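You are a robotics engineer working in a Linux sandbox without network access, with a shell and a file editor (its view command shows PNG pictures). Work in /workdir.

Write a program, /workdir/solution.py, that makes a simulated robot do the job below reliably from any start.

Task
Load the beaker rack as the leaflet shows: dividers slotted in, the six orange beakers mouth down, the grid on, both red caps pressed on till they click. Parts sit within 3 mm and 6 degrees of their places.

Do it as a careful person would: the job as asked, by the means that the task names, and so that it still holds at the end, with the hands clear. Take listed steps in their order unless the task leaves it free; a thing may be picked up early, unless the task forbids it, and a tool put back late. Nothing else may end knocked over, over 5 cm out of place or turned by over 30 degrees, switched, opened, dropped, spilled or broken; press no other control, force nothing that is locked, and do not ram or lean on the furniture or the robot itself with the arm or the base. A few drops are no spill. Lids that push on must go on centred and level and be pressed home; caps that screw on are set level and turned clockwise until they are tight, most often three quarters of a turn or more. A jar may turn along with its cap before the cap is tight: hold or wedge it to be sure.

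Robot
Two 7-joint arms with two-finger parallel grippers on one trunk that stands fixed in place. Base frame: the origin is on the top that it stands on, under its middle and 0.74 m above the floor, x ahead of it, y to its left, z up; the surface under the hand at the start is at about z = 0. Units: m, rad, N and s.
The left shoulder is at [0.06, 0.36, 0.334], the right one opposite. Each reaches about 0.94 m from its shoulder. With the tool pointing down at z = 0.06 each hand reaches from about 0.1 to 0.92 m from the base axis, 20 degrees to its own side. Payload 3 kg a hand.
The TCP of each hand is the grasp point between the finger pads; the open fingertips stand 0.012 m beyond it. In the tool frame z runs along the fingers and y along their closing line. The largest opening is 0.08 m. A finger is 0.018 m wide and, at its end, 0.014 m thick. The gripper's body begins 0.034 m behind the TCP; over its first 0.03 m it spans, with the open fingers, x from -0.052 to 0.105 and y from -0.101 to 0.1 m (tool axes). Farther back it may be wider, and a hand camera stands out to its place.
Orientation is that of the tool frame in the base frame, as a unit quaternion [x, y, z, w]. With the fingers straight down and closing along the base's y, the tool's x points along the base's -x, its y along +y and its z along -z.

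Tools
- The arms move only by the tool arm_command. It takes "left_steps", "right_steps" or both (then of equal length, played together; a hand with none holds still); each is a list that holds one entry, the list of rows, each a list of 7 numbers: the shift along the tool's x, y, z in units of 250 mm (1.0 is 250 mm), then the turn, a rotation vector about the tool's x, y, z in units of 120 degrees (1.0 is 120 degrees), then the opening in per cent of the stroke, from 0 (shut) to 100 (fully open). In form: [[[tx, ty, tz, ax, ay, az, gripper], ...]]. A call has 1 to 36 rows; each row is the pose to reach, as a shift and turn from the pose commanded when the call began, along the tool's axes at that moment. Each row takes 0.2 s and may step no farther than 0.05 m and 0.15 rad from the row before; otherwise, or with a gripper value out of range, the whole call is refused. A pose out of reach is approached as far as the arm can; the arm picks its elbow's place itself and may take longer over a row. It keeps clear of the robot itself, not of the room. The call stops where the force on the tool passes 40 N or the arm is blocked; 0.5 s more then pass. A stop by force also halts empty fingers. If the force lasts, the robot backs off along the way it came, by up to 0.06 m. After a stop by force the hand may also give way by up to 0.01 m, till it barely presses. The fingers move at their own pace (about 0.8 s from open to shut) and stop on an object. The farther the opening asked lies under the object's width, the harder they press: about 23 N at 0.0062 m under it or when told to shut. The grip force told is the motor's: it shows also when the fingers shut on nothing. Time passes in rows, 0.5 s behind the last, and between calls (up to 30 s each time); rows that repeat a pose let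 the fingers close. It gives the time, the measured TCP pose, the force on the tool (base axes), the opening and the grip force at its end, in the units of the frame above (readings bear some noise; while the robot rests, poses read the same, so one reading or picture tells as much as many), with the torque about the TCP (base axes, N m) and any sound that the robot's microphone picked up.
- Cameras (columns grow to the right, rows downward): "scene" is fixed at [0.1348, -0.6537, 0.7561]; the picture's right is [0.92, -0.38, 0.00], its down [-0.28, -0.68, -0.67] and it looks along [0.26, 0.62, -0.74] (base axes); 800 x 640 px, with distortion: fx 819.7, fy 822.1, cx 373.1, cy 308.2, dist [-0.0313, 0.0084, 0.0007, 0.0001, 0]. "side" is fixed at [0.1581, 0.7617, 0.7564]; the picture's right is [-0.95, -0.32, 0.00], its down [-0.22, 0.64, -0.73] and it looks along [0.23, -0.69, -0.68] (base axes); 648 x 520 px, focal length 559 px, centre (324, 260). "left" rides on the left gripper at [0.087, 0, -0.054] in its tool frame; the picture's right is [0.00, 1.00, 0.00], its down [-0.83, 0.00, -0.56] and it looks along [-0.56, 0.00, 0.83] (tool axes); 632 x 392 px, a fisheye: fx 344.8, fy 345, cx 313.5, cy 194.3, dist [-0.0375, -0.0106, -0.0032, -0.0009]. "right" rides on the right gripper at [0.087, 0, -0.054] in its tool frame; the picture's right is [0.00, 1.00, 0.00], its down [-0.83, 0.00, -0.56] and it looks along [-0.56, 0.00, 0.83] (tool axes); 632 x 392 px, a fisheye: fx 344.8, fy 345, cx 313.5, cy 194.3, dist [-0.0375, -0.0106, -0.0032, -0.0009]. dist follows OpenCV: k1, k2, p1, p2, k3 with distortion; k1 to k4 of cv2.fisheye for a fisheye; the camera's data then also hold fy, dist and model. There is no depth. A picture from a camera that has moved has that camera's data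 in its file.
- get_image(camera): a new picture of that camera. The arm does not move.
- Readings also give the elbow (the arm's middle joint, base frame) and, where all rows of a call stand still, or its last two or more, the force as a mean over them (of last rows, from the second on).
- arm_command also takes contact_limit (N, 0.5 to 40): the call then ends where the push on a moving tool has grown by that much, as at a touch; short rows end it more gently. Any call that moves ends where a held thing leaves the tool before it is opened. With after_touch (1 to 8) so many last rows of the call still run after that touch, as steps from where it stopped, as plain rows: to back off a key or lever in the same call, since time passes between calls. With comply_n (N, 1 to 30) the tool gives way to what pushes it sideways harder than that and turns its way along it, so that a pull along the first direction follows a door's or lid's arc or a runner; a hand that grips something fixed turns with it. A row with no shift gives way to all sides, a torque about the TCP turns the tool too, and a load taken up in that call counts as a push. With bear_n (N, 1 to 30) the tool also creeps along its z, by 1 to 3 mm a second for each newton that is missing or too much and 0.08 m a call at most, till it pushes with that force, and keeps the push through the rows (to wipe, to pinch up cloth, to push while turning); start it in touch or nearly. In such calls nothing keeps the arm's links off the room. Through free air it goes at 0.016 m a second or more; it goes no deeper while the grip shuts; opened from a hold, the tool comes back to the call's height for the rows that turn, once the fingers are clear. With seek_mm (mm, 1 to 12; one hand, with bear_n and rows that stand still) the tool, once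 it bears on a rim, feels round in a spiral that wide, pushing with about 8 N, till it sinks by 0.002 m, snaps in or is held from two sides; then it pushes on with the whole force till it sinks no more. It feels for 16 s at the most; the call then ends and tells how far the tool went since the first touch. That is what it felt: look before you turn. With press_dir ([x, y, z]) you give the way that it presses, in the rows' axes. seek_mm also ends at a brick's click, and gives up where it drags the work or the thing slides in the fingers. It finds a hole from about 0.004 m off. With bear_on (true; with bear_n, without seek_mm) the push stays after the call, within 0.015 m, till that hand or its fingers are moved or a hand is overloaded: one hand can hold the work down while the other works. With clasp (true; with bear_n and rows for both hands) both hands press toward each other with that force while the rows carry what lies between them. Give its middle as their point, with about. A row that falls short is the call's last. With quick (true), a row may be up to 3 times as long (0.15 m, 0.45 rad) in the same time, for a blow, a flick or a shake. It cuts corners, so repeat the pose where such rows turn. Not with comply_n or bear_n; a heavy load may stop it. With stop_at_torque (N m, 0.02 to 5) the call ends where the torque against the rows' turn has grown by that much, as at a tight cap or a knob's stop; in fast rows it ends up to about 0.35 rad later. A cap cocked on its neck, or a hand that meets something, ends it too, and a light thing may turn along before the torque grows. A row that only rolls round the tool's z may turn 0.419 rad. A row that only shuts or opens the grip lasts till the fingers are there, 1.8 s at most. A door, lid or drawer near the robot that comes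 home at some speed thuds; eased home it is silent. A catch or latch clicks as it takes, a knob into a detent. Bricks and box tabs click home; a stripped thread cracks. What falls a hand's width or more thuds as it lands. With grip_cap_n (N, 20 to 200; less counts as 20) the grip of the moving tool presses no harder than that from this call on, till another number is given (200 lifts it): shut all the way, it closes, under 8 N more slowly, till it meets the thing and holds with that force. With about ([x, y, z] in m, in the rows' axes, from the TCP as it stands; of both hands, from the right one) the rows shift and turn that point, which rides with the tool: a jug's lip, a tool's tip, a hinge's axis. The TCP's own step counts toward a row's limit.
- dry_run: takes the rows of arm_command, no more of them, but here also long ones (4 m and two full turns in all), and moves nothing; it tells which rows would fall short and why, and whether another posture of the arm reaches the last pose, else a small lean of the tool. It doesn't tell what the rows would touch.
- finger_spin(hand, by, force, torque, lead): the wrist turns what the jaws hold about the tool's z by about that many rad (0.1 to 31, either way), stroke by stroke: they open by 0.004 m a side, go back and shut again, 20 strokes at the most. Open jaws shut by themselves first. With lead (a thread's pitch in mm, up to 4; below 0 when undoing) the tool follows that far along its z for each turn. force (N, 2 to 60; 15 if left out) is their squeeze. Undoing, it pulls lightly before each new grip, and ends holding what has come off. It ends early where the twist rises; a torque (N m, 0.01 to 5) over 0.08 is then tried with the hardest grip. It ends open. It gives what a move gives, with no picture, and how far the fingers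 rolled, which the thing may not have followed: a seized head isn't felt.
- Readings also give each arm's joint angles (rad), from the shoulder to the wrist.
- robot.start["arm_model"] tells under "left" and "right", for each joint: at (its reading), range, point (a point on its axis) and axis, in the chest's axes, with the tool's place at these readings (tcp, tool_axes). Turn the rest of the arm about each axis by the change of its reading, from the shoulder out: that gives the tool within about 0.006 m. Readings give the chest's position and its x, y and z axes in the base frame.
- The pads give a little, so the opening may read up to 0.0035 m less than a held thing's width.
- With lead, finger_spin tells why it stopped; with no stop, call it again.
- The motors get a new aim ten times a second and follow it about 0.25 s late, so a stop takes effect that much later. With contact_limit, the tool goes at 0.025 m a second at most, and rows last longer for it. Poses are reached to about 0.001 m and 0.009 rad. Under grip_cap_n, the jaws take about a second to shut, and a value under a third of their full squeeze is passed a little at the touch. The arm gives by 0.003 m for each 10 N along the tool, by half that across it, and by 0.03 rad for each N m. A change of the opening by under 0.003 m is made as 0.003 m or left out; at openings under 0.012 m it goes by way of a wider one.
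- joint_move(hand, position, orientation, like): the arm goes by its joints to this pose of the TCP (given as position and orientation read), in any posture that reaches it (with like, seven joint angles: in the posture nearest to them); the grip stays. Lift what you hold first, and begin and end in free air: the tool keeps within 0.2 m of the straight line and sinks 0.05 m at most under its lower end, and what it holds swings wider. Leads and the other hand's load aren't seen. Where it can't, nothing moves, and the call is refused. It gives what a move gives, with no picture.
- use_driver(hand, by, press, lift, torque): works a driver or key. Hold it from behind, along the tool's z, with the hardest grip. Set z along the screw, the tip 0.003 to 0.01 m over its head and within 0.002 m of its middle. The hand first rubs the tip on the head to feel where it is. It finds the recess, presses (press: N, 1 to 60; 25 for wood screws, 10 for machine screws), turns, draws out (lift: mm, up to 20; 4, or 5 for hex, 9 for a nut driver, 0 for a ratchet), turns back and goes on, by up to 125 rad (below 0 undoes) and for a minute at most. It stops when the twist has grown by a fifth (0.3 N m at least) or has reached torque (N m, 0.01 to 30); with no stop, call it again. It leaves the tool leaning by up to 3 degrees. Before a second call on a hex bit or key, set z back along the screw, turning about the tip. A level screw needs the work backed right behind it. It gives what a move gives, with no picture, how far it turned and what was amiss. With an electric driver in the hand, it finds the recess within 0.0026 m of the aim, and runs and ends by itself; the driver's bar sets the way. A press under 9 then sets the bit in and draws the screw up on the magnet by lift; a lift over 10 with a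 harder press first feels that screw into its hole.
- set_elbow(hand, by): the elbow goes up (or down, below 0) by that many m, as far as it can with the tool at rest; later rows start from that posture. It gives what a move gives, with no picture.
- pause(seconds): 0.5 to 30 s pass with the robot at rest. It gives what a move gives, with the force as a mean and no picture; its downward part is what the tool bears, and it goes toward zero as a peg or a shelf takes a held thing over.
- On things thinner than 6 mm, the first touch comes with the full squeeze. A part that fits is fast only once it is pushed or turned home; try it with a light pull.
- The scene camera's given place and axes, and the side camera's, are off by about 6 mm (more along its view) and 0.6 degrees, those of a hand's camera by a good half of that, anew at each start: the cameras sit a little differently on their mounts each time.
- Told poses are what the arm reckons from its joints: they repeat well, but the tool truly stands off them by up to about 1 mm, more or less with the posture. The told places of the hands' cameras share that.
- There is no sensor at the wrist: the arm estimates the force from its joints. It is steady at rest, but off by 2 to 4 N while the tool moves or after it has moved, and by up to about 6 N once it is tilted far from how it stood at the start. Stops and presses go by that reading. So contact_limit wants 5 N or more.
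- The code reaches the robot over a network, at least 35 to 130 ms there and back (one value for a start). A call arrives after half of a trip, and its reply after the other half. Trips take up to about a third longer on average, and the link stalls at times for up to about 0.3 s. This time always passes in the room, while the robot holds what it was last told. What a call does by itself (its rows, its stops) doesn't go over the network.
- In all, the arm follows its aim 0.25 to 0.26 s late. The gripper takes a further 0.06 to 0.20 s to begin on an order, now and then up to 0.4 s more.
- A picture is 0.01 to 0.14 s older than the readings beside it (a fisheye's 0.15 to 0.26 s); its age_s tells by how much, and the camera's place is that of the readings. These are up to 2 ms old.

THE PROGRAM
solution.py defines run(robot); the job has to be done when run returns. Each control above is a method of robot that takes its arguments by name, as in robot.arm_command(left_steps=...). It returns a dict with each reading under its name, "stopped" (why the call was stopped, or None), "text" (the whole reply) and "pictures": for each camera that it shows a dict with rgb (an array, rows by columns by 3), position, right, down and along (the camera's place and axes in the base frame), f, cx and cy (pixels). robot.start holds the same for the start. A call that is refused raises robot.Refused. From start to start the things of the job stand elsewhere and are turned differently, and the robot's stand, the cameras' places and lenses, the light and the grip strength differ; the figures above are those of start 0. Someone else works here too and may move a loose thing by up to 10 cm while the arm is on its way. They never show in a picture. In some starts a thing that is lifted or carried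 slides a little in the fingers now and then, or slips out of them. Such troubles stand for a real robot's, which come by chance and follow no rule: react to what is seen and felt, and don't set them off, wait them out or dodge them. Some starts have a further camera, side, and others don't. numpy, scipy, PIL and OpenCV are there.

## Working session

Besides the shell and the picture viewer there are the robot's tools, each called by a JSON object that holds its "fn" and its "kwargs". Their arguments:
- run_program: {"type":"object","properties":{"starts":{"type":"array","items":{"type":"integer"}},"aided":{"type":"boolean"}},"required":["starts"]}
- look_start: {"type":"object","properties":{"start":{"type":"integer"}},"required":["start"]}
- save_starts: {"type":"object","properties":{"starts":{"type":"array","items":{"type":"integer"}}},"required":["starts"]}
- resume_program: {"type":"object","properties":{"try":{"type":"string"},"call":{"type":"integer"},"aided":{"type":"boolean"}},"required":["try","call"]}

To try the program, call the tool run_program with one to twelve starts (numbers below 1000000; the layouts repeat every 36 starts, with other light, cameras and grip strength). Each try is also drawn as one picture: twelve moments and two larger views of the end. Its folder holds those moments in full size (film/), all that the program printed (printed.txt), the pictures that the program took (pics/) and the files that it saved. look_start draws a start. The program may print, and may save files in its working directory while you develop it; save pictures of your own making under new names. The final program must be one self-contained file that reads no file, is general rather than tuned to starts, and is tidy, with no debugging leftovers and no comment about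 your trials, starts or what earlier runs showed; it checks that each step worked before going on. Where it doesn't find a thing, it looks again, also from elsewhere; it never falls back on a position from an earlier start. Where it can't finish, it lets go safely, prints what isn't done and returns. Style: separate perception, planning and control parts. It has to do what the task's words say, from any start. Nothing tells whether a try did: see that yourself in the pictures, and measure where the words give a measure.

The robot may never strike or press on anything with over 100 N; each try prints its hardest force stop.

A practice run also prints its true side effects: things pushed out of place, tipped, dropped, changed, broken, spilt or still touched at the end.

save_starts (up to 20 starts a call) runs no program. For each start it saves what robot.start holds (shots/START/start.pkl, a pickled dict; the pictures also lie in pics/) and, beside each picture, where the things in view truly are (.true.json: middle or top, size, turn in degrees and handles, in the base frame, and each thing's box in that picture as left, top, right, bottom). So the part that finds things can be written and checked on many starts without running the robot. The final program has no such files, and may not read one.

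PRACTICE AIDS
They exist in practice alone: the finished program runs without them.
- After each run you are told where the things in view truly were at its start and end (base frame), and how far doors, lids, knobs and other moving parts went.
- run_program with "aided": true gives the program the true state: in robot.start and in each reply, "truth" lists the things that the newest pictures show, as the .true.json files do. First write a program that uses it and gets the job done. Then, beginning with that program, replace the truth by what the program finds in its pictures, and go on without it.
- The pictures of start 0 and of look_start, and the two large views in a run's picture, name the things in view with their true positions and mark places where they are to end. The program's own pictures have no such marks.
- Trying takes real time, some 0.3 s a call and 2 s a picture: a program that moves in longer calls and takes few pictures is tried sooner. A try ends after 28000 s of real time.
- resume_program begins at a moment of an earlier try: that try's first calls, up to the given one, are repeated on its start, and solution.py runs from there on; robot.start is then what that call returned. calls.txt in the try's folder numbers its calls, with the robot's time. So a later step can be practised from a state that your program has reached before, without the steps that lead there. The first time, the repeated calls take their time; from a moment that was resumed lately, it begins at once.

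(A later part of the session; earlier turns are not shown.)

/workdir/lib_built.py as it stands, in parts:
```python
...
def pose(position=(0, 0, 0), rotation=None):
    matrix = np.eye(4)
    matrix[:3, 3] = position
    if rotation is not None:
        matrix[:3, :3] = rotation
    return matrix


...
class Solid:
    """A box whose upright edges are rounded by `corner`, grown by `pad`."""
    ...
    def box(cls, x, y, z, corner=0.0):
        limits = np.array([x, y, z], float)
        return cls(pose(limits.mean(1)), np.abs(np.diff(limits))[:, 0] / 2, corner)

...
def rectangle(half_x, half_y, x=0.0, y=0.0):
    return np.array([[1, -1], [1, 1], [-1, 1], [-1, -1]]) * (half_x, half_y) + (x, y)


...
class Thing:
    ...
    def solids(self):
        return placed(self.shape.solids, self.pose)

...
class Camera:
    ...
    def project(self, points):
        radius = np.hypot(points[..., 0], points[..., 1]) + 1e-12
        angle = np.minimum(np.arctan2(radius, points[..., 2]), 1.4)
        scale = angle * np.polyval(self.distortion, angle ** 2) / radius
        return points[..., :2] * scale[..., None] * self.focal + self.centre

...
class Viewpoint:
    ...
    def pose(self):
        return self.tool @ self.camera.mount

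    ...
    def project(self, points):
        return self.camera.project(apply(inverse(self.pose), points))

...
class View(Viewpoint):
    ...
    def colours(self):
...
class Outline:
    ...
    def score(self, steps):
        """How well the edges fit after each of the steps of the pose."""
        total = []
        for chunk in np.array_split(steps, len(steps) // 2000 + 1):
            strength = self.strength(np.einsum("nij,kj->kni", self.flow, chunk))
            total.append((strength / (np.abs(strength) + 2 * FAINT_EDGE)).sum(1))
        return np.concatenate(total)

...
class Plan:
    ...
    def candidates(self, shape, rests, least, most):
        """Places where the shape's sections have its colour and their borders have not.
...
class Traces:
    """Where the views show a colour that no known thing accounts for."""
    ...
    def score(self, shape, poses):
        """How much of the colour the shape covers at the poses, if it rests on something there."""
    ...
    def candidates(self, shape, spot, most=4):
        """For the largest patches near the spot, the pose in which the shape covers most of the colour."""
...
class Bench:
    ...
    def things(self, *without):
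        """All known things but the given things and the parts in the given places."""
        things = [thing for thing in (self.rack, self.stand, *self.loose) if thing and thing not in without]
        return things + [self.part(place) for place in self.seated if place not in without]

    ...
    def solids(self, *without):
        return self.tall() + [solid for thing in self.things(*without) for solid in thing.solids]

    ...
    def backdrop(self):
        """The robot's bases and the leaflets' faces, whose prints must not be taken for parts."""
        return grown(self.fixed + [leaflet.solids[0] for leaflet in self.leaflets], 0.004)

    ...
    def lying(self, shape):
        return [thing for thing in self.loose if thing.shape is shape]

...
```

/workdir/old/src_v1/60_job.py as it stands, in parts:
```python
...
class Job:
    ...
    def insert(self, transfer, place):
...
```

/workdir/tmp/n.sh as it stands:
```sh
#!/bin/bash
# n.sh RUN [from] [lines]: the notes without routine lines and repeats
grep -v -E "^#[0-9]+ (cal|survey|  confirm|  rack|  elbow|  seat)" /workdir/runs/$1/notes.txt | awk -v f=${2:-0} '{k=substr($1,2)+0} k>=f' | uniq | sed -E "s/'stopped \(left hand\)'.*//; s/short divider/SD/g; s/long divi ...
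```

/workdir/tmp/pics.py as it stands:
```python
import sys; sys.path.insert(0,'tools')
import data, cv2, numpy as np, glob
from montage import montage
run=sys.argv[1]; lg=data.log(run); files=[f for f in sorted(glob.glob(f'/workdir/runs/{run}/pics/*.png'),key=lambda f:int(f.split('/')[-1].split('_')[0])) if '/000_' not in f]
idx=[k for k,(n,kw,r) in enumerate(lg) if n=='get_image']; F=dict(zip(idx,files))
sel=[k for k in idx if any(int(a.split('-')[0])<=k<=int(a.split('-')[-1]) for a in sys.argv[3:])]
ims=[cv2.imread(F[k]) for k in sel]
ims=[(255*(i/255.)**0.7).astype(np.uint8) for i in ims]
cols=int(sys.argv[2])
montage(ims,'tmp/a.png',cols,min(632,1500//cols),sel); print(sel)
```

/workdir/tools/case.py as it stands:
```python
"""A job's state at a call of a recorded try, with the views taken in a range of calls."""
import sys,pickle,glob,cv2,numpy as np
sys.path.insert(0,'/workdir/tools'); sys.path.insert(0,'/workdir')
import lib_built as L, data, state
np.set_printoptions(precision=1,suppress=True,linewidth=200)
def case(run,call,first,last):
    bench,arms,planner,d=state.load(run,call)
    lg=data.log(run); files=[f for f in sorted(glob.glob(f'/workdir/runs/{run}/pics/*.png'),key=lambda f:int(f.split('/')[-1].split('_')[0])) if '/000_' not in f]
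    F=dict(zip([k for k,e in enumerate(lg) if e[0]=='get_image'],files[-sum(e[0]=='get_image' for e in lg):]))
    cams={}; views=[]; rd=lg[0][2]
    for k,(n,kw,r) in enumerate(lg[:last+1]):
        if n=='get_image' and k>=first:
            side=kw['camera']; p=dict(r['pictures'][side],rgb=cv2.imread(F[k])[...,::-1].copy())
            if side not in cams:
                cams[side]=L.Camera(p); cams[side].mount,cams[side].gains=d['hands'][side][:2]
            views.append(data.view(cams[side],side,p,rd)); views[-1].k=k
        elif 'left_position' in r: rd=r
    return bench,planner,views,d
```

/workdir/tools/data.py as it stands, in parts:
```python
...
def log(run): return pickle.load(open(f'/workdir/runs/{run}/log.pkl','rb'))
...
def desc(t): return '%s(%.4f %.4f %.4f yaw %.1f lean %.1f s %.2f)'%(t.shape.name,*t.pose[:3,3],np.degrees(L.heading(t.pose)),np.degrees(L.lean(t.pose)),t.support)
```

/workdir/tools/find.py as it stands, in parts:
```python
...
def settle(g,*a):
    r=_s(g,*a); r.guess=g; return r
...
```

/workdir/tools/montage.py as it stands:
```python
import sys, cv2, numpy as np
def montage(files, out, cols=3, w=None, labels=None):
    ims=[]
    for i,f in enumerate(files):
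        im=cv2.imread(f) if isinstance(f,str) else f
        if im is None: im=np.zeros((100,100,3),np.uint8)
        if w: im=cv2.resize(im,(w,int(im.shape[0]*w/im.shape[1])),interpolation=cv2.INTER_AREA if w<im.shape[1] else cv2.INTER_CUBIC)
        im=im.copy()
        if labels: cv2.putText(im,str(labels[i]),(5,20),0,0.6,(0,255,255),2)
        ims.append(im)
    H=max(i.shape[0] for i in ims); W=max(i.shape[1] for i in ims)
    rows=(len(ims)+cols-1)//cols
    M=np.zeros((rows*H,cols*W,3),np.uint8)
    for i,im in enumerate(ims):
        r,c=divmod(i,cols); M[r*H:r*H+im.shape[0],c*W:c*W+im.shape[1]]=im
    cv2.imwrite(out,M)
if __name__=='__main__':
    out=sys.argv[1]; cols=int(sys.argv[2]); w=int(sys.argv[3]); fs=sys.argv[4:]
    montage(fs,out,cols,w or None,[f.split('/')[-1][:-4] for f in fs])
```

```bash
cd /workdir && for s in 2 8 10 15 17 19; do echo "== $s"; W=135 tmp/n.sh 029_start$s 40 200 | grep -v -E " (load|move|inserted|gripped) |heard" | awk '/FORCED/{f=1} f' | head -22; done
```

```text
== 2
#77 FORCED DROP grid [252.8 -70.7 175.7]
#77 SETBACK the grid is lost [252.8 -70.7 175.7]
#93 suspect grid(0.2238 -0.0960 0.0421 y-43.3 l18.8 s0.99) 1845
#103   close grid(0.2239 -0.0959 0.0423 y-43.3 l18.8 s0.97) 3232
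#103 suspect grid(0.2238 -0.0960 0.0421 y-43.3 l18.8 s0.99) 1845
#103 search [253.1 -70.2  30. ] grid(0.2239 -0.0959 0.0423 y-43.3 l18.8 s0.97)
#112 pick left grid(0.2241 -0.0958 0.0425 y-43.3 l18.8 s0.99) moved [0.2 0.2 0.2 0.0 0.0 0.0] grip [0.0 0.0 21.0 -127.3 127.3 0.0]
#118 SETBACK the grid is lost [222.2 -89.6  62.6]
#135 suspect grid(0.2239 -0.0961 0.0422 y-43.3 l18.8 s0.99) 1913
#145   close grid(0.2239 -0.0960 0.0422 y-43.3 l18.8 s0.97) 3299
#145 suspect grid(0.2239 -0.0961 0.0421 y136.7 l18.8 s0.99) 1913
#145 suspect grid(0.2239 -0.0961 0.0422 y136.7 l18.8 s0.99) 1913
#145 suspect grid(0.2239 -0.0961 0.0422 y-43.3 l18.8 s0.99) 1913
#145 search [222.9 -91.5  30. ] grid(0.2239 -0.0960 0.0422 y-43.3 l18.8 s0.97)
#153 pick left grid(0.2238 -0.0959 0.0425 y-43.2 l18.6 s0.95) moved [-0.1 -0.0 0.3 0.3 0.0 -0.0] grip [0.0 0.0 21.0 123.1 -123.1 8.6]
#159 SETBACK the grid is lost [222.6 -89.6  62.5]
#176 suspect grid(0.2232 -0.0931 0.0511 y-43.4 l161.0 s0.96) 832
#186   close grid(0.2231 -0.0929 0.0514 y-43.5 l161.0 s0.95) 1353
#186 suspect grid(0.2245 -0.0936 0.0463 y147.4 l30.5 s0.34) 1825
#186 suspect grid(0.2245 -0.0937 0.0459 y147.3 l30.3 s0.34) 1827
#186 suspect grid(0.2214 -0.0938 0.0588 y139.6 l26.8 s0.26) 1823
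#186 search [222.5 -91.6  30. ] grid(0.2231 -0.0929 0.0514 y-43.5 l161.0 s0.95)
== 8
#74 FORCED DROP grid [477.7  -5.4 147.9]
#74 SETBACK the grid is lost [477.7  -5.4 147.9]
#90 suspect grid(0.4797 -0.0059 0.0004 y-92.7 l0.1 s0.99) 1875
#100   close grid(0.4797 -0.0058 0.0005 y-92.7 l0.1 s0.99) 3269
#100 suspect grid(0.4797 -0.0059 0.0004 y-92.7 l0.1 s0.99) 1875
#100 suspect grid(0.4797 -0.0059 0.0004 y87.3 l0.1 s0.99) 1875
#100 suspect grid(0.4730 -0.0098 0.0007 y-101.8 l1.3 s0.22) 1856
#100 search [477.5  -5.4  30. ] grid(0.4797 -0.0058 0.0005 y-92.7 l0.1 s0.99)
#107 pick left grid(0.4796 -0.0058 0.0006 y-92.7 l0.2 s0.98) moved [-0.0 -0.1 0.1 0.1 0.0 0.0] grip [0.0 0.0 21.0 -127.3 127.3 0.0]
#131 measured 3 932 0.65 [0.5 0.1 0.1 -0.1 -0.1 0.1]
#137     > {'stopped': 'row 11 (left hand): the force on the tool changed b'}
#158 pick right cap(0.1993 0.2127 -0.0010 y-0.0 l0.0 s0.97) moved [-0.1 1.0 -1.4 -0.1 0.0 -0.0] grip [0.0 0.0 23.0 -0.0 -164.0 -0.0]
#166 FORCED DROP cap [199.4 212.5  77. ]
#166 SETBACK the cap is lost [199.4 212.5  77. ]
#184 suspect cap(0.2000 0.2139 -0.0009 y127.0 l3.4 s0.96) 228
#197   close cap(0.2000 0.2140 -0.0009 y117.1 l2.6 s1.00) 176
#197 search [199.5 212.5  30. ] cap(0.2760 0.1334 0.0004 y0.0 l0.1 s0.96) cap(0.2000 0.2140 -0.0009 y117.1 l2.6 s1.00)
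#207 pick right cap(0.2001 0.2140 -0.0006 y117.1 l2.6 s1.00) moved [-0.0 -0.0 0.3 -0.1 -0.1 0.0] grip [0.0 0.0 23.7 -0.0 -132.0 -0.0]
#229 measured 3 48 0.96 [0.8 -0.4 -0.2 -0.0 -4.2 -0.1]
#229 SETBACK the left hand has no clear way [ 96.2  23.  175.6] [-142.2   84.5  272.7]
#237 SETBACK the left hand has no clear way [-142.2   84.6  272.7]
#237 wall 631 cpu 115
== 10
#77 FORCED DROP grid [ 334.6 -140.3  177.3]
#77 SETBACK the grid is lost [ 334.6 -140.3  177.3]
#92 suspect grid(0.3740 -0.1356 0.0402 y-147.8 l18.2 s0.98) 1843
#102   close grid(0.3740 -0.1356 0.0403 y-147.8 l18.3 s0.98) 3234
#102 suspect grid(0.3740 -0.1356 0.0402 y32.2 l18.2 s0.98) 1843
#102 search [ 334.7 -140.4   30. ] grid(0.3740 -0.1356 0.0403 y-147.8 l18.3 s0.98)
#109 pick left grid(0.3743 -0.1356 0.0402 y-147.8 l18.3 s0.94) moved [-0.2 0.1 -0.0 0.1 -0.0 -0.0] grip [0.0 0.0 21.0 -127.3 127.3 0.0]
#128 measured 3 834 0.62 [0.7 0.3 0.1 -0.1 0.0 0.1]
#132     > {'stopped': 'row 12 (left hand): the force on the tool changed b'}
#154 pick right cap(0.3414 0.2368 -0.0009 y-0.0 l0.3 s0.98) moved [-0.1 0.6 -0.7 0.2 0.1 -0.0] grip [0.0 0.0 23.0 -0.0 -164.0 -0.0]
#162 FORCED DROP cap [341.4 236.6 175.5]
#162 SETBACK the cap is lost [341.4 236.6 175.5]
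#178 search [341.4 236.5  30. ] cap(0.4414 0.2848 0.0002 y0.0 l0.3 s0.96)
#191 search [ 225.  -124.5   30. ] cap(0.4414 0.2848 0.0002 y0.0 l0.3 s0.96)
#193 wall 478 cpu 74
== 15
#76 FORCED DROP grid [335.7  11.2 176. ]
#76 SETBACK the grid is lost [335.7  11.2 176. ]
#91 suspect grid(0.4111 0.0792 0.0273 y-18.7 l17.2 s0.99) 1846
#101   close grid(0.4110 0.0792 0.0273 y-18.7 l17.2 s0.99) 3281
#101 suspect grid(0.4135 0.0809 0.0365 y161.4 l162.7 s0.97) 785
#101 suspect grid(0.3808 0.0935 0.0428 y-18.7 l162.8 s0.79) 791
#101 suspect grid(0.3864 0.0926 0.0333 y138.0 l166.6 s0.19) 744
#101 search [335.7  11.1  30. ] grid(0.4110 0.0792 0.0273 y-18.7 l17.2 s0.99)
#108 pick left grid(0.4110 0.0792 0.0269 y-18.6 l17.3 s0.98) moved [0.1 0.1 -0.3 -0.1 0.1 0.0] grip [0.0 0.0 21.0 -127.3 127.3 0.0]
#130 measured 3 902 0.82 [0.8 -1.0 -0.4 -0.1 -0.3 0.1]
#134     > {'stopped': 'row 11 (left hand): the force on the tool changed b'}
#152 pick left cap(0.4895 0.2508 -0.0007 y0.0 l0.2 s0.95) moved [0.1 0.4 -2.0 -0.1 0.0 0.0] grip [0.0 0.0 23.6 -0.0 -156.0 -0.0]
#161 FORCED DROP cap [208.1 103.  175.1]
#161 SETBACK the cap is lost [208.1 103.  175.1]
#177 suspect cap(0.2257 0.2436 0.0097 y46.6 l95.1 s0.98) 211
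#190   close cap(0.2241 0.2439 0.0086 y50.3 l88.3 s1.00) 180
#190 search [208.5 102.5  30. ] cap(0.6077 0.2941 0.0010 y0.0 l0.1 s1.00) cap(0.2241 0.2439 0.0086 y50.3 l88.3 s1.00)
#200 pick left cap(0.6079 0.2946 -0.0010 y0.0 l0.2 s0.97) moved [0.3 0.5 -2.0 -0.1 -0.1 0.0] grip [0.0 0.0 23.6 -0.0 -156.0 -0.0]
#222 measured 3 112 0.96 [-0.4 -0.6 -0.1 -0.4 -0.4 -0.1]
#226     > {'stopped': 'row 9 (left hand): the force on the tool changed by'}
#239 wall 579 cpu 87
== 17
#75 FORCED DROP grid [465.8  25.2 111.9]
#75 SETBACK the grid is lost [465.8  25.2 111.9]
#91 suspect grid(0.4650 0.0258 -0.0001 y92.7 l0.3 s0.99) 1888
#101   close grid(0.4650 0.0257 0.0000 y92.6 l0.1 s0.99) 3256
#101 suspect grid(0.4650 0.0258 -0.0001 y-87.3 l0.3 s0.99) 1888
#101 suspect grid(0.5052 -0.0126 -0.0008 y-48.2 l1.2 s0.17) 1368
#101 search [465.8  25.2  30. ] grid(0.4650 0.0257 0.0000 y92.6 l0.1 s0.99)
#108 pick left grid(0.4649 0.0255 -0.0002 y92.6 l0.1 s1.00) moved [-0.2 0.2 -0.2 0.2 0.1 -0.0] grip [0.0 0.0 21.0 -127.3 127.3 0.0]
#127 measured 3 824 0.75 [-0.2 -0.2 -0.8 0.1 -0.2 -0.0]
#131     > {'stopped': 'row 8 (left hand): the force on the tool changed by'}
#131 SETBACK the grid does not go in [248.4  10.7 121.1]
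#146 measured 3 873 0.75 [-0.3 0.1 8.9 0.5 -0.0 -0.0]
#152     > {'stopped': 'row 11 (left hand): the force on the tool changed b'}
#174 pick right cap(0.1791 0.1474 -0.0008 y-0.0 l0.1 s0.95) moved [0.6 -0.7 0.4 -0.1 -0.0 -0.0] grip [0.0 0.0 21.0 0.0 180.0 0.0]
#183 FORCED DROP cap [213.5  96.2 199.9]
#183 SETBACK the cap is lost [213.5  96.2 199.9]
#198 search [213.6  96.4  30. ] cap(0.4959 0.3142 -0.0012 y0.0 l0.2 s1.00)
#211 search [248.5  10.8  30. ] cap(0.4959 0.3142 -0.0012 y0.0 l0.2 s1.00)
#213 wall 490 cpu 70
== 19
#75 FORCED DROP grid [404.1  34.9 176. ]
#75 SETBACK the grid is lost [404.1  34.9 176. ]
#90 suspect grid(0.4460 0.0739 0.0335 y-121.6 l17.8 s0.96) 1851
#100   close grid(0.4460 0.0739 0.0332 y-121.6 l17.7 s0.95) 3225
#100 suspect grid(0.4489 0.0747 0.0427 y-121.6 l162.2 s0.89) 814
#100 suspect grid(0.4489 0.0747 0.0427 y-121.6 l162.2 s0.88) 814
#100 suspect grid(0.3947 0.0122 0.0488 y38.4 l113.4 s0.15) 567
#100 search [404.1  34.7  30. ] grid(0.4460 0.0739 0.0332 y-121.6 l17.7 s0.95)
#107 pick left grid(0.4467 0.0734 0.0341 y-121.8 l17.7 s0.98) moved [0.3 0.6 1.0 0.1 -0.1 -0.2] grip [0.0 0.0 21.0 123.1 -123.1 8.6]
#130 measured 3 781 0.66 [-1.9 0.5 3.6 0.2 0.5 0.1]
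#135     > {'stopped': 'row 13 (left hand): the force on the tool changed b'}
#145 SETBACK a grid does not sit in its place [244.4  -7.1 225. ]
#155 pick right grid(0.2632 0.0107 0.0920 y34.9 l0.3 s0.91) moved [0.2 -1.2 -2.7 -0.2 0.0 0.0] grip [0.0 0.0 21.0 -127.3 127.3 0.0]
#178 measured 3 800 0.74 [-1.7 -0.7 -3.1 -0.1 0.1 0.2]
#185     > {'stopped': 'row 10 (right hand): the force on the tool changed '}
#204 pick left cap(0.5543 0.3737 0.0026 y-0.0 l0.0 s0.98) moved [-1.1 -1.4 1.1 -0.1 0.1 -0.0] grip [0.0 0.0 22.1 -0.0 -172.0 -0.0]
#207 SETBACK the cap is lost [554.6 373.7  55.4]
#222 suspect cap(0.6043 0.3426 0.0026 y-18.7 l2.4 s1.00) 232
#232   close cap(0.6038 0.3425 0.0026 y-159.3 l0.3 s0.99) 172
#232 search [500.  373.7  30. ] cap(0.5592 0.3264 0.0010 y0.0 l0.2 s1.00) cap(0.6038 0.3425 0.0026 y-159.3 l0.3 s0.99)
#239 pick left cap(0.6040 0.3428 0.0029 y-159.3 l0.4 s0.90) moved [-0.3 -0.2 0.3 0.0 -0.1 -0.0] grip [0.0 0.0 22.1 -0.0 -172.0 -0.0]
#248 FORCED DROP cap [541.  221.6 178.5]
```

```bash
cd /workdir && export PYTHONPATH=$PYTHONPATH:/workdir OMP_NUM_THREADS=1 OPENBLAS_NUM_THREADS=1; W=150 tmp/n.sh 029_start2 112 6;  W=150 tmp/n.sh 029_start2 153 4; W=150 tmp/n.sh 029_start19 248 30; cat tools/final.py | head -30; cat tools/data.py; python3 tmp/pics.py 029_start2 3 110-118
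```

```text
#112 pick left grid(0.2241 -0.0958 0.0425 y-43.3 l18.8 s0.99) moved [0.2 0.2 0.2 0.0 0.0 0.0] grip [0.0 0.0 21.0 -127.3 127.3 0.0]
#118 gripped 0 31.6
#118 SETBACK the grid is lost [222.2 -89.6  62.6]
#135 suspect grid(0.2239 -0.0961 0.0422 y-43.3 l18.8 s0.99) 1913
#145   close grid(0.2239 -0.0960 0.0422 y-43.3 l18.8 s0.97) 3299
#145 suspect grid(0.2239 -0.0961 0.0421 y136.7 l18.8 s0.99) 1913
#153 pick left grid(0.2238 -0.0959 0.0425 y-43.2 l18.6 s0.95) moved [-0.1 -0.0 0.3 0.3 0.0 -0.0] grip [0.0 0.0 21.0 123.1 -123.1 8.6]
#159 gripped 0 32.1
#159 SETBACK the grid is lost [222.6 -89.6  62.5]
#176 suspect grid(0.2232 -0.0931 0.0511 y-43.4 l161.0 s0.96) 832
#248     > {'heard': 'thud'}
#248 FORCED DROP cap [541.  221.6 178.5]
#248 SETBACK the cap is lost [541.  221.6 178.5]
#264 suspect cap(0.5697 0.2604 0.0026 y154.8 l2.5 s0.97) 228
#274   close cap(0.5700 0.2601 0.0195 y136.3 l179.5 s0.99) 168
#274 search [500.  220.9  30. ] cap(0.5592 0.3264 0.0010 y0.0 l0.2 s1.00) cap(0.5700 0.2601 0.0195 y136.3 l179.5 s0.99)
#274 move 5.12 place
#281 pick left cap(0.5578 0.3253 0.0027 y-0.0 l0.3 s0.91) moved [-1.4 -1.1 1.7 0.1 0.1 -0.0] grip [0.0 0.0 22.1 -0.0 -172.0 -0.0]
#287 gripped 0.0185 34.2
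#306 measured 3 103 0.77 [-0.3 1.7 2.1 2.1 -3.1 0.1]
#311     > {'stopped': 'row 10 (left hand): the force on the tool changed b'}
#311 inserted left True [0.6 -0.6 3.9 -0.1 0.1 0.3] [1.2, 0.3, 2.4]
#312     > {'stopped': 'row 12 (left hand): the force on the tool changed b', 'heard': 'snap'}
#324 wall 745 cpu 107
"""Errors of the parts from their places at the end of aided tries (truth is rounded to 1 mm)."""
import pickle,sys,numpy as np,glob
np.set_printoptions(precision=1,suppress=True,linewidth=200)
def errors(truth):
    by={}
    for t in truth: by.setdefault(t['name'],[]).append(t)
    rack=[t for n in by if 'rack' in n and 'leaflet' not in n for t in by[n]][0]
    c=np.array(rack['centre']); yaw=np.radians(rack['yaw'])
    caps=[np.array(t['centre']) for t in by.get('red locking cap',[])]
    if len(caps)==2 and abs(np.linalg.norm(caps[0]-caps[1])-0.226)<0.003:
        d=caps[0]-caps[1]; y2=np.arctan2(d[1],d[0]); dy=(y2-yaw+np.pi/2)%np.pi-np.pi/2; yaw+=np.clip(dy,-0.0087,0.0087); c[:2]=(c[:2]+(caps[0]+caps[1])[:2]/2)/2
    R=np.array([[np.cos(yaw),np.sin(yaw)],[-np.sin(yaw),np.cos(yaw)]])
    P={'long divider':[(0,0,0.036)],'short divider':[(x,0,0.036) for x in(.034,-.034)],'orange beaker':[(x,y,.048) for x in(0,.068,-.068) for y in(.034,-.034)],'hold-down grid':[(0,0,.105)],'red locking cap':[(x,0,.107) for x in(.113,-.113)]}
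    out=[]
    for n,pl in P.items():
        e=[min(np.linalg.norm(np.r_[R@(np.array(t['centre'])-c)[:2],t['centre'][2]-c[2]+0.057]-p) for p in np.array(pl))*1e3 for t in by.get(n,[])]
        out.append(n.split()[-2][0]+n.split()[-1][0]+str(np.array(e)))
    return ' '.join(out)
if __name__=='__main__':
  for f in sorted(glob.glob(f'/workdir/runs/{sys.argv[1]}*/log.pkl')):
    lg=pickle.load(open(f,'rb'))
    for n,kw,r in lg[::-1]:
        if 'truth' in r and len(r['truth'])>12 and any('beaker rack' in t['name'] and 'leaf' not in t['name'] for t in r['truth']): print(f.split('/')[-2],errors(r['truth'])); break
"""Loads recorded tries as views."""
import pickle, glob, json, cv2, numpy as np, sys
import lib_built as L
def log(run): return pickle.load(open(f'/workdir/runs/{run}/log.pkl','rb'))
def pictures(run):
    """(side, picture, readings) for each get_image of the run"""
    lg=log(run); files=[f for f in sorted(glob.glob(f'/workdir/runs/{run}/pics/*.png'),key=lambda f:int(f.split('/')[-1].split('_')[0])) if '/000_' not in f]
    out=[]; last=lg[0][2]; k=0
    for name,kw,rep in lg[1:]:
        if name=='get_image' and 'pictures' in rep:
            side=kw['camera']; p=dict(rep['pictures'][side]); p['rgb']=cv2.imread(files[k])[...,::-1].copy(); p['file']=files[k]; k+=1
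            out.append((side,p,last))
        elif 'left_position' in rep: last=rep
    return out
def truth(run):
    T={}
    for t in log(run)[0][2].get('truth',[]): T.setdefault(t['name'],[]).append(t)
    return T
def view(cam,side,p,rd):
    axes=np.array([p['right'],p['down'],p['along']]).T
    turned=L.Rotation.from_matrix(axes@L.CAMERA_MOUNT[:3,:3].T).as_matrix()
    v=L.View(cam,p['rgb'],L.pose(rd[f'{side}_position'],turned),rd[f'{side}_width']); v.side=side; v.p=p; v.rd=rd
    return v
def views(run):
    cams={}; out=[]
    for side,p,rd in pictures(run):
        if side not in cams: cams[side]=L.Camera(p)
        out.append(view(cams[side],side,p,rd))
    return out
def draw(view,things,scale=1,blockers=(),crop=None):
    im=np.clip(view.rgb,0,255).astype(np.uint8)[...,::-1]
    im=cv2.resize(im,None,fx=scale,fy=scale,interpolation=cv2.INTER_CUBIC)
    P=[]
    for t in things:
        o=L.Outline(t,view,t.pose,blockers)
        if len(o.pixels)<2: continue
        d,w=o.match(1.5); P.append(o.pixels)
        for p,dd,ww in zip(o.pixels,d,w):
            q=((p+0.5)*scale-0.5).round().astype(int)
            cv2.circle(im,(int(q[0]),int(q[1])),0 if scale<2 else 1,(0,255,255) if abs(dd)<1.2 and ww>0.3 else (255,0,255),-1)
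    if crop and P:
        c=(np.vstack(P).max(0)+np.vstack(P).min(0))/2*scale; x=int(np.clip(c[0]-crop[0]/2,0,im.shape[1]-crop[0])); y=int(np.clip(c[1]-crop[1]/2,0,im.shape[0]-crop[1])); im=im[y:y+crop[1],x:x+crop[0]]
    return im
def desc(t): return '%s(%.4f %.4f %.4f yaw %.1f lean %.1f s %.2f)'%(t.shape.name,*t.pose[:3,3],np.degrees(L.heading(t.pose)),np.degrees(L.lean(t.pose)),t.support)
[112, 115, 117]
```

View /workdir/tmp/a.png

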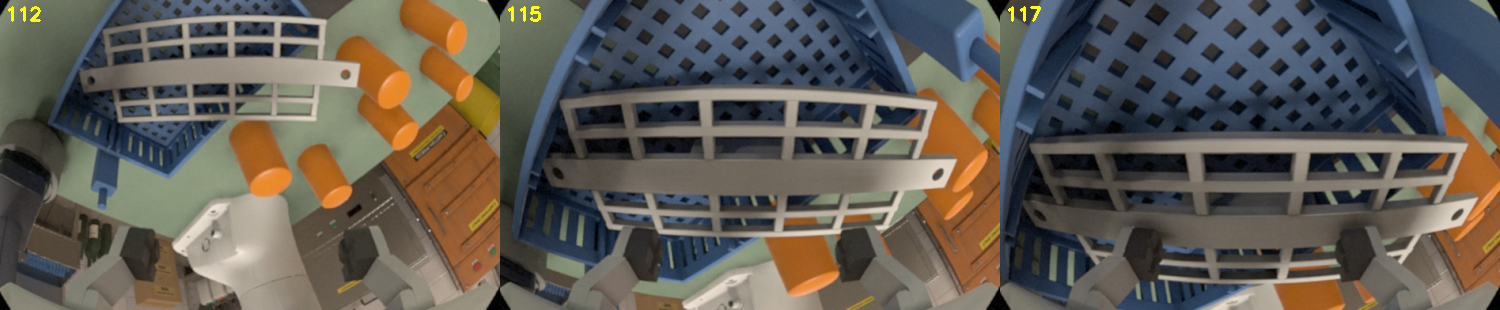

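```bash
cd /workdir && export PYTHONPATH=$PYTHONPATH:/workdir OMP_NUM_THREADS=1 OPENBLAS_NUM_THREADS=1; cat > tools/crops.py <<'E'
"""crops.py RUN:call:first:last:x:y:z ... : enlarged crops round a point, one row for each case"""
import sys; sys.path.insert(0,'/workdir/tools')
from case import *
rows=[]; R=int(__import__('os').environ.get('R',30)); N=7
for a in sys.argv[1:]:
    run,call,first,last,x,y,z=a.split(':'); b,P,V,d=case(run,int(call),int(first),int(last)); row=[]
    for v in V[-N:]:
        p=v.project(np.array([[float(x),float(y),float(z)]]))[0]
        im=cv2.getRectSubPix(np.clip(v.rgb,0,255).astype(np.uint8)[...,::-1].copy(),(2*R,2*R),tuple(map(float,p)))
        im=cv2.resize((255*(im/255.)**0.75).astype(np.uint8),(210,210),interpolation=cv2.INTER_CUBIC); cv2.putText(im,str(v.k),(3,15),0,0.5,(0,255,255)); row.append(im)
    rows.append(np.hstack(row+[np.zeros((210,210,3),np.uint8)]*(N-len(row))))
cv2.imwrite('/workdir/tmp/a.png',np.vstack(rows))
E
python3 tools/crops.py 029_start15:161:162:190:0.221:0.239:0.01 029_start19:248:249:274:0.57:0.26:0.012 029_start8:166:167:197:0.2:0.214:0.01; grep -h "close cap" runs/029_start5/notes.txt runs/029_start14/notes.txt; python3 - <<'E'
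import sys; sys.path.insert(0,'tools')
import data
for r in ('029_start10','029_start17','029_start19','029_start15'):
    lg=data.log(r); seen=set()
    for k,e in enumerate(lg):
        c=tuple(tuple(t['centre']) for t in e[2].get('truth',[]) if 'cap' in t['name'])
        if c not in seen and k>150: seen.add(c); print(r,k,c)
print([t for t in lg[-1][2]['truth'] if 'cap' in t['name']])
E
```

```text
#190   close cap(0.4242 0.1507 0.0088 y145.4 l85.1 s0.95) 178
#188   close cap(0.3746 -0.0130 0.0099 y-144.0 l86.4 s0.99) 180
029_start10 151 ()
029_start17 151 ()
029_start19 151 ()
029_start15 151 ((0.608, 0.294, 0.01), (0.49, 0.25, 0.01))
029_start15 158 ((0.608, 0.294, 0.01), (0.49, 0.251, 0.01))
029_start15 160 ((0.608, 0.294, 0.01), (0.49, 0.251, 0.162))
029_start15 161 ((0.608, 0.294, 0.01), (0.215, 0.236, 0.01))
029_start15 162 ((0.608, 0.294, 0.01), (0.218, 0.235, 0.01))
029_start15 208 ((0.608, 0.294, 0.163), (0.218, 0.235, 0.01))
029_start15 209 ((0.502, 0.042, 0.252), (0.218, 0.235, 0.01))
029_start15 210 ((0.335, -0.085, 0.163), (0.218, 0.235, 0.01))
029_start15 224 ((0.335, -0.085, 0.131), (0.218, 0.235, 0.01))
029_start15 225 ((0.336, -0.086, 0.127), (0.218, 0.235, 0.01))
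029_start15 226 ((0.336, -0.085, 0.108), (0.218, 0.235, 0.01))
029_start15 227 ((0.336, -0.085, 0.107), (0.218, 0.235, 0.01))
[{'name': 'red locking cap', 'centre': [0.336, -0.085, 0.107], 'size': [0.02, 0.02, 0.02], 'yaw': -144.0, 'tilt': 0, 'foot_top_z': [0.097, 0.117]}, {'name': 'red locking cap', 'centre': [0.218, 0.235, 0.01], 'size': [0.02, 0.02, 0.02], 'yaw': 148.0, 'tilt': 87, 'foot_top_z': [-0.004, 0.023]}]
```

View /workdir/tmp/a.png

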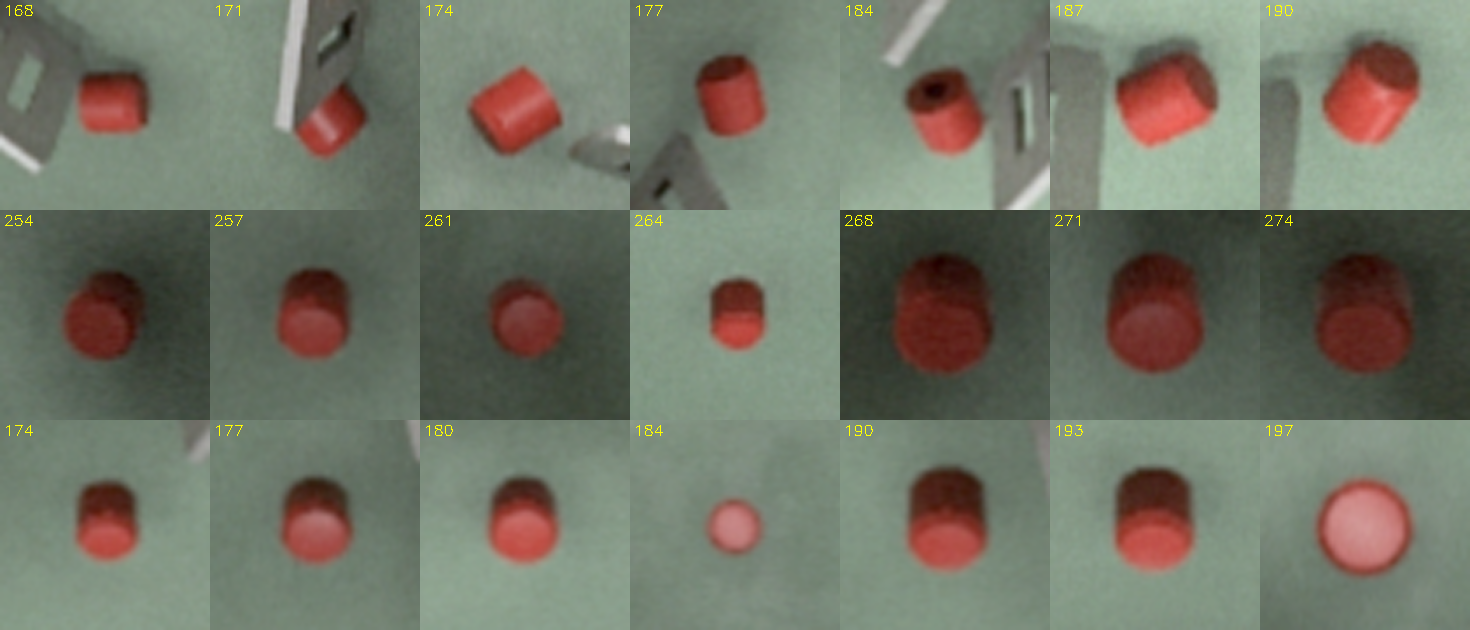

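```bash
cd /workdir && ls runs/029_start10 runs/029_start10/film; python3 - <<'E'
import cv2,glob,numpy as np
ims=[]
for r in ('029_start10','029_start17'):
    f=sorted(glob.glob(f'/workdir/runs/{r}/film/*.png'))[-1]; im=cv2.imread(f); print(f,im.shape); ims.append(cv2.resize(im,(760,int(760*im.shape[0]/im.shape[1]))))
cv2.imwrite('/workdir/tmp/a.png',np.hstack(ims))
E
```

```text
runs/029_start10:
calls.txt
film
film.png
log.pkl
notes.txt
pics
printed.txt
solution.py
states.pkl

runs/029_start10/film:
00_0s.png
01_18s.png
02_41s.png
03_62s.png
04_80s.png
05_115s.png
06_150s.png
07_193s.png
08_231s.png
09_275s.png
10_324s.png
11_377s.png
/workdir/runs/029_start10/film/11_377s.png (400, 640, 3)
/workdir/runs/029_start17/film/11_405s.png (400, 640, 3)
```

View /workdir/runs/029_start10/film.png

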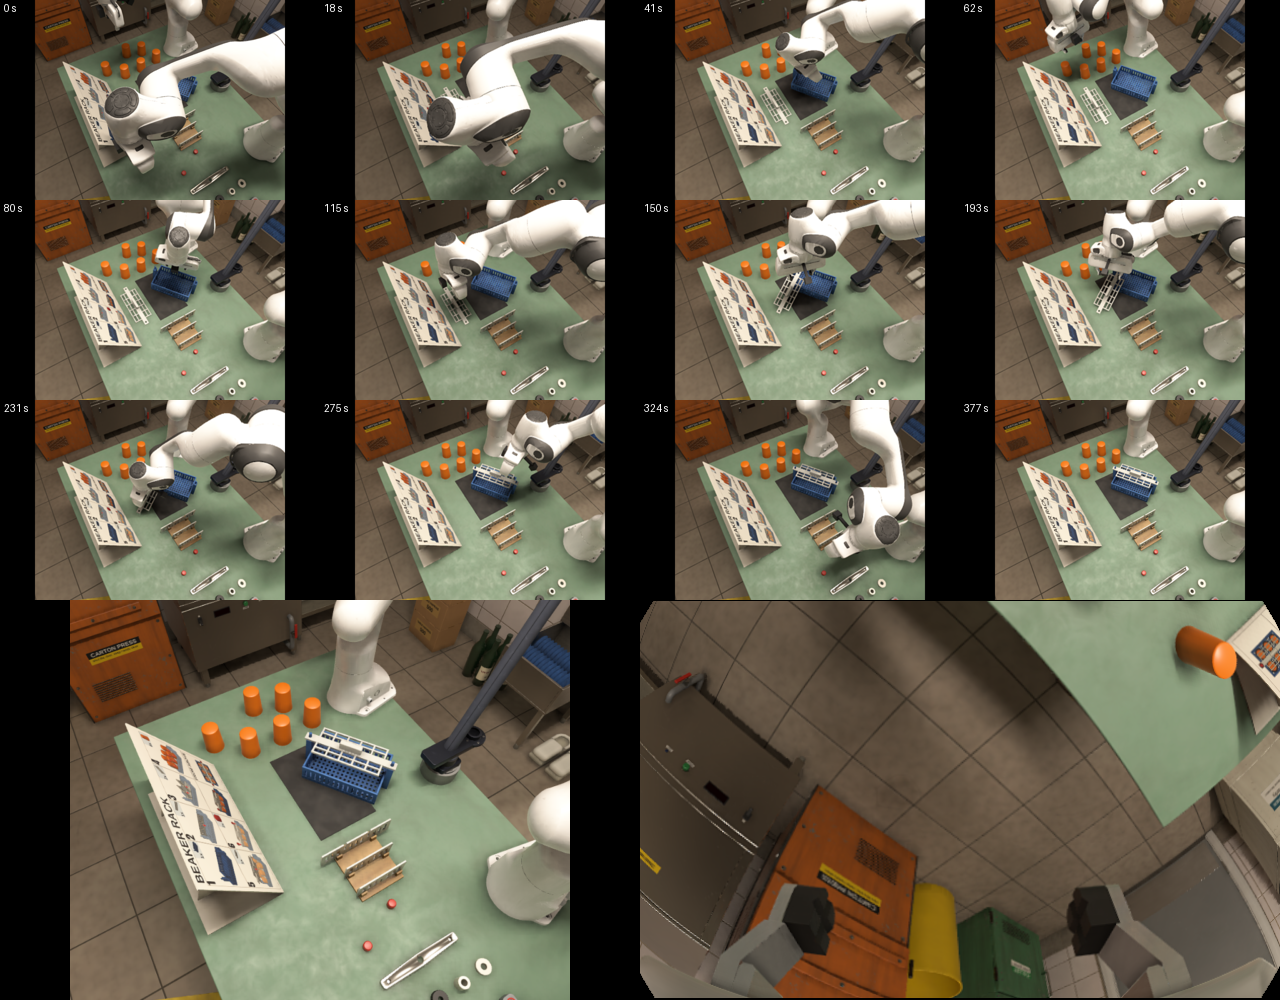

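```bash
cd /workdir && export PYTHONPATH=$PYTHONPATH:/workdir OMP_NUM_THREADS=1 OPENBLAS_NUM_THREADS=1; cat tools/find.py; cat > tmp/t7.py <<'E'
import sys,time; sys.path.insert(0,'/workdir/tools')
from case import *
for run,c,a,b,spot in (('029_start10',162,163,178,(.3414,.2365,.03)),('029_start17',183,184,198,(.2136,.0964,.03))):
    bench,P,V,d=case(run,c,a,b); spot=np.array(spot); shape=L.CAP
    print([data.desc(t) for t in bench.lying(shape)])
    low, high = bench.table.min(0), bench.table.max(0)
    table = L.Solid.box((low[0], high[0]), (low[1], high[1]), (-0.01, 0))
    outline = np.clip(L.rectangle(0.25, 0.25, *spot[:2]), low, high)
    T = L.Traces(shape.colour, V, outline, bench.things(), bench.backdrop(), table)
    print(T.cell,len(V))
    for g in T.candidates(shape,spot):
        s=L.settle(g,V,bench.solids()); print(data.desc(g),data.desc(s),T.score(shape,s.pose[None]))
    ims=[np.hstack([np.clip(v.rgb,0,255).astype(np.uint8)[...,::-1]*(1-v.colours['red'][...,None]).astype(np.uint8)+np.uint8([255,0,255])*v.colours['red'][...,None].astype(np.uint8)]) for v in V]
    cv2.imwrite(f'tmp/b{run[-2:]}.png',np.vstack([np.hstack(ims[:2]),np.hstack(ims[2:4])]))
cv2.imwrite('tmp/a.png',np.vstack([cv2.imread('tmp/b10.png'),cv2.imread('tmp/b17.png')]))
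E
python3 tmp/t7.py
```

```text
"""find.py RUN:call:first:last:shape:x:y ...: runs the finder on recorded views and draws the best sighting."""
import sys,time; sys.path.insert(0,'/workdir/tools')
from case import *
from montage import montage
ims=[]
_s=L.settle
def settle(g,*a):
    r=_s(g,*a); r.guess=g; return r
L.settle=settle
for a in sys.argv[1:]:
    run,c,first,last,name,x,y=a.split(':'); shape={s.name[0] if s.name!='cap' else 'c':s for s in L.ORDER}[name]
    bench,pl,views,d=case(run,int(c),int(first),int(last)); t=time.time()
    found=bench.suspects(shape,views,np.array([float(x),float(y),0.03]))
    print(run,c,'%.0fs'%(time.time()-t))
    for s in found: print('   ',data.desc(s.guess),'->',data.desc(s),s.count)
    for v in views: ims.append(data.draw(v,[found[0].guess] if 'G' in __import__('os').environ else found[:1],3,crop=(750,500)) if found else np.zeros((500,750,3),np.uint8))
montage(ims,"/workdir/tmp/a.png",*((4,375) if len(ims)>4 else (2,750)))
['cap(0.4414 0.2848 0.0002 yaw 0.0 lean 0.3 s 0.00)']
0.0039685026299205 4
cap(0.3410 0.2322 0.0212 yaw 67.0 lean 150.1 s 0.30) cap(0.3414 0.2372 0.0159 yaw -72.0 lean 176.3 s 0.97) [-0.]
['cap(0.4959 0.3142 -0.0012 yaw 0.0 lean 0.2 s 0.00)']
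0.003869763999968451 4
```

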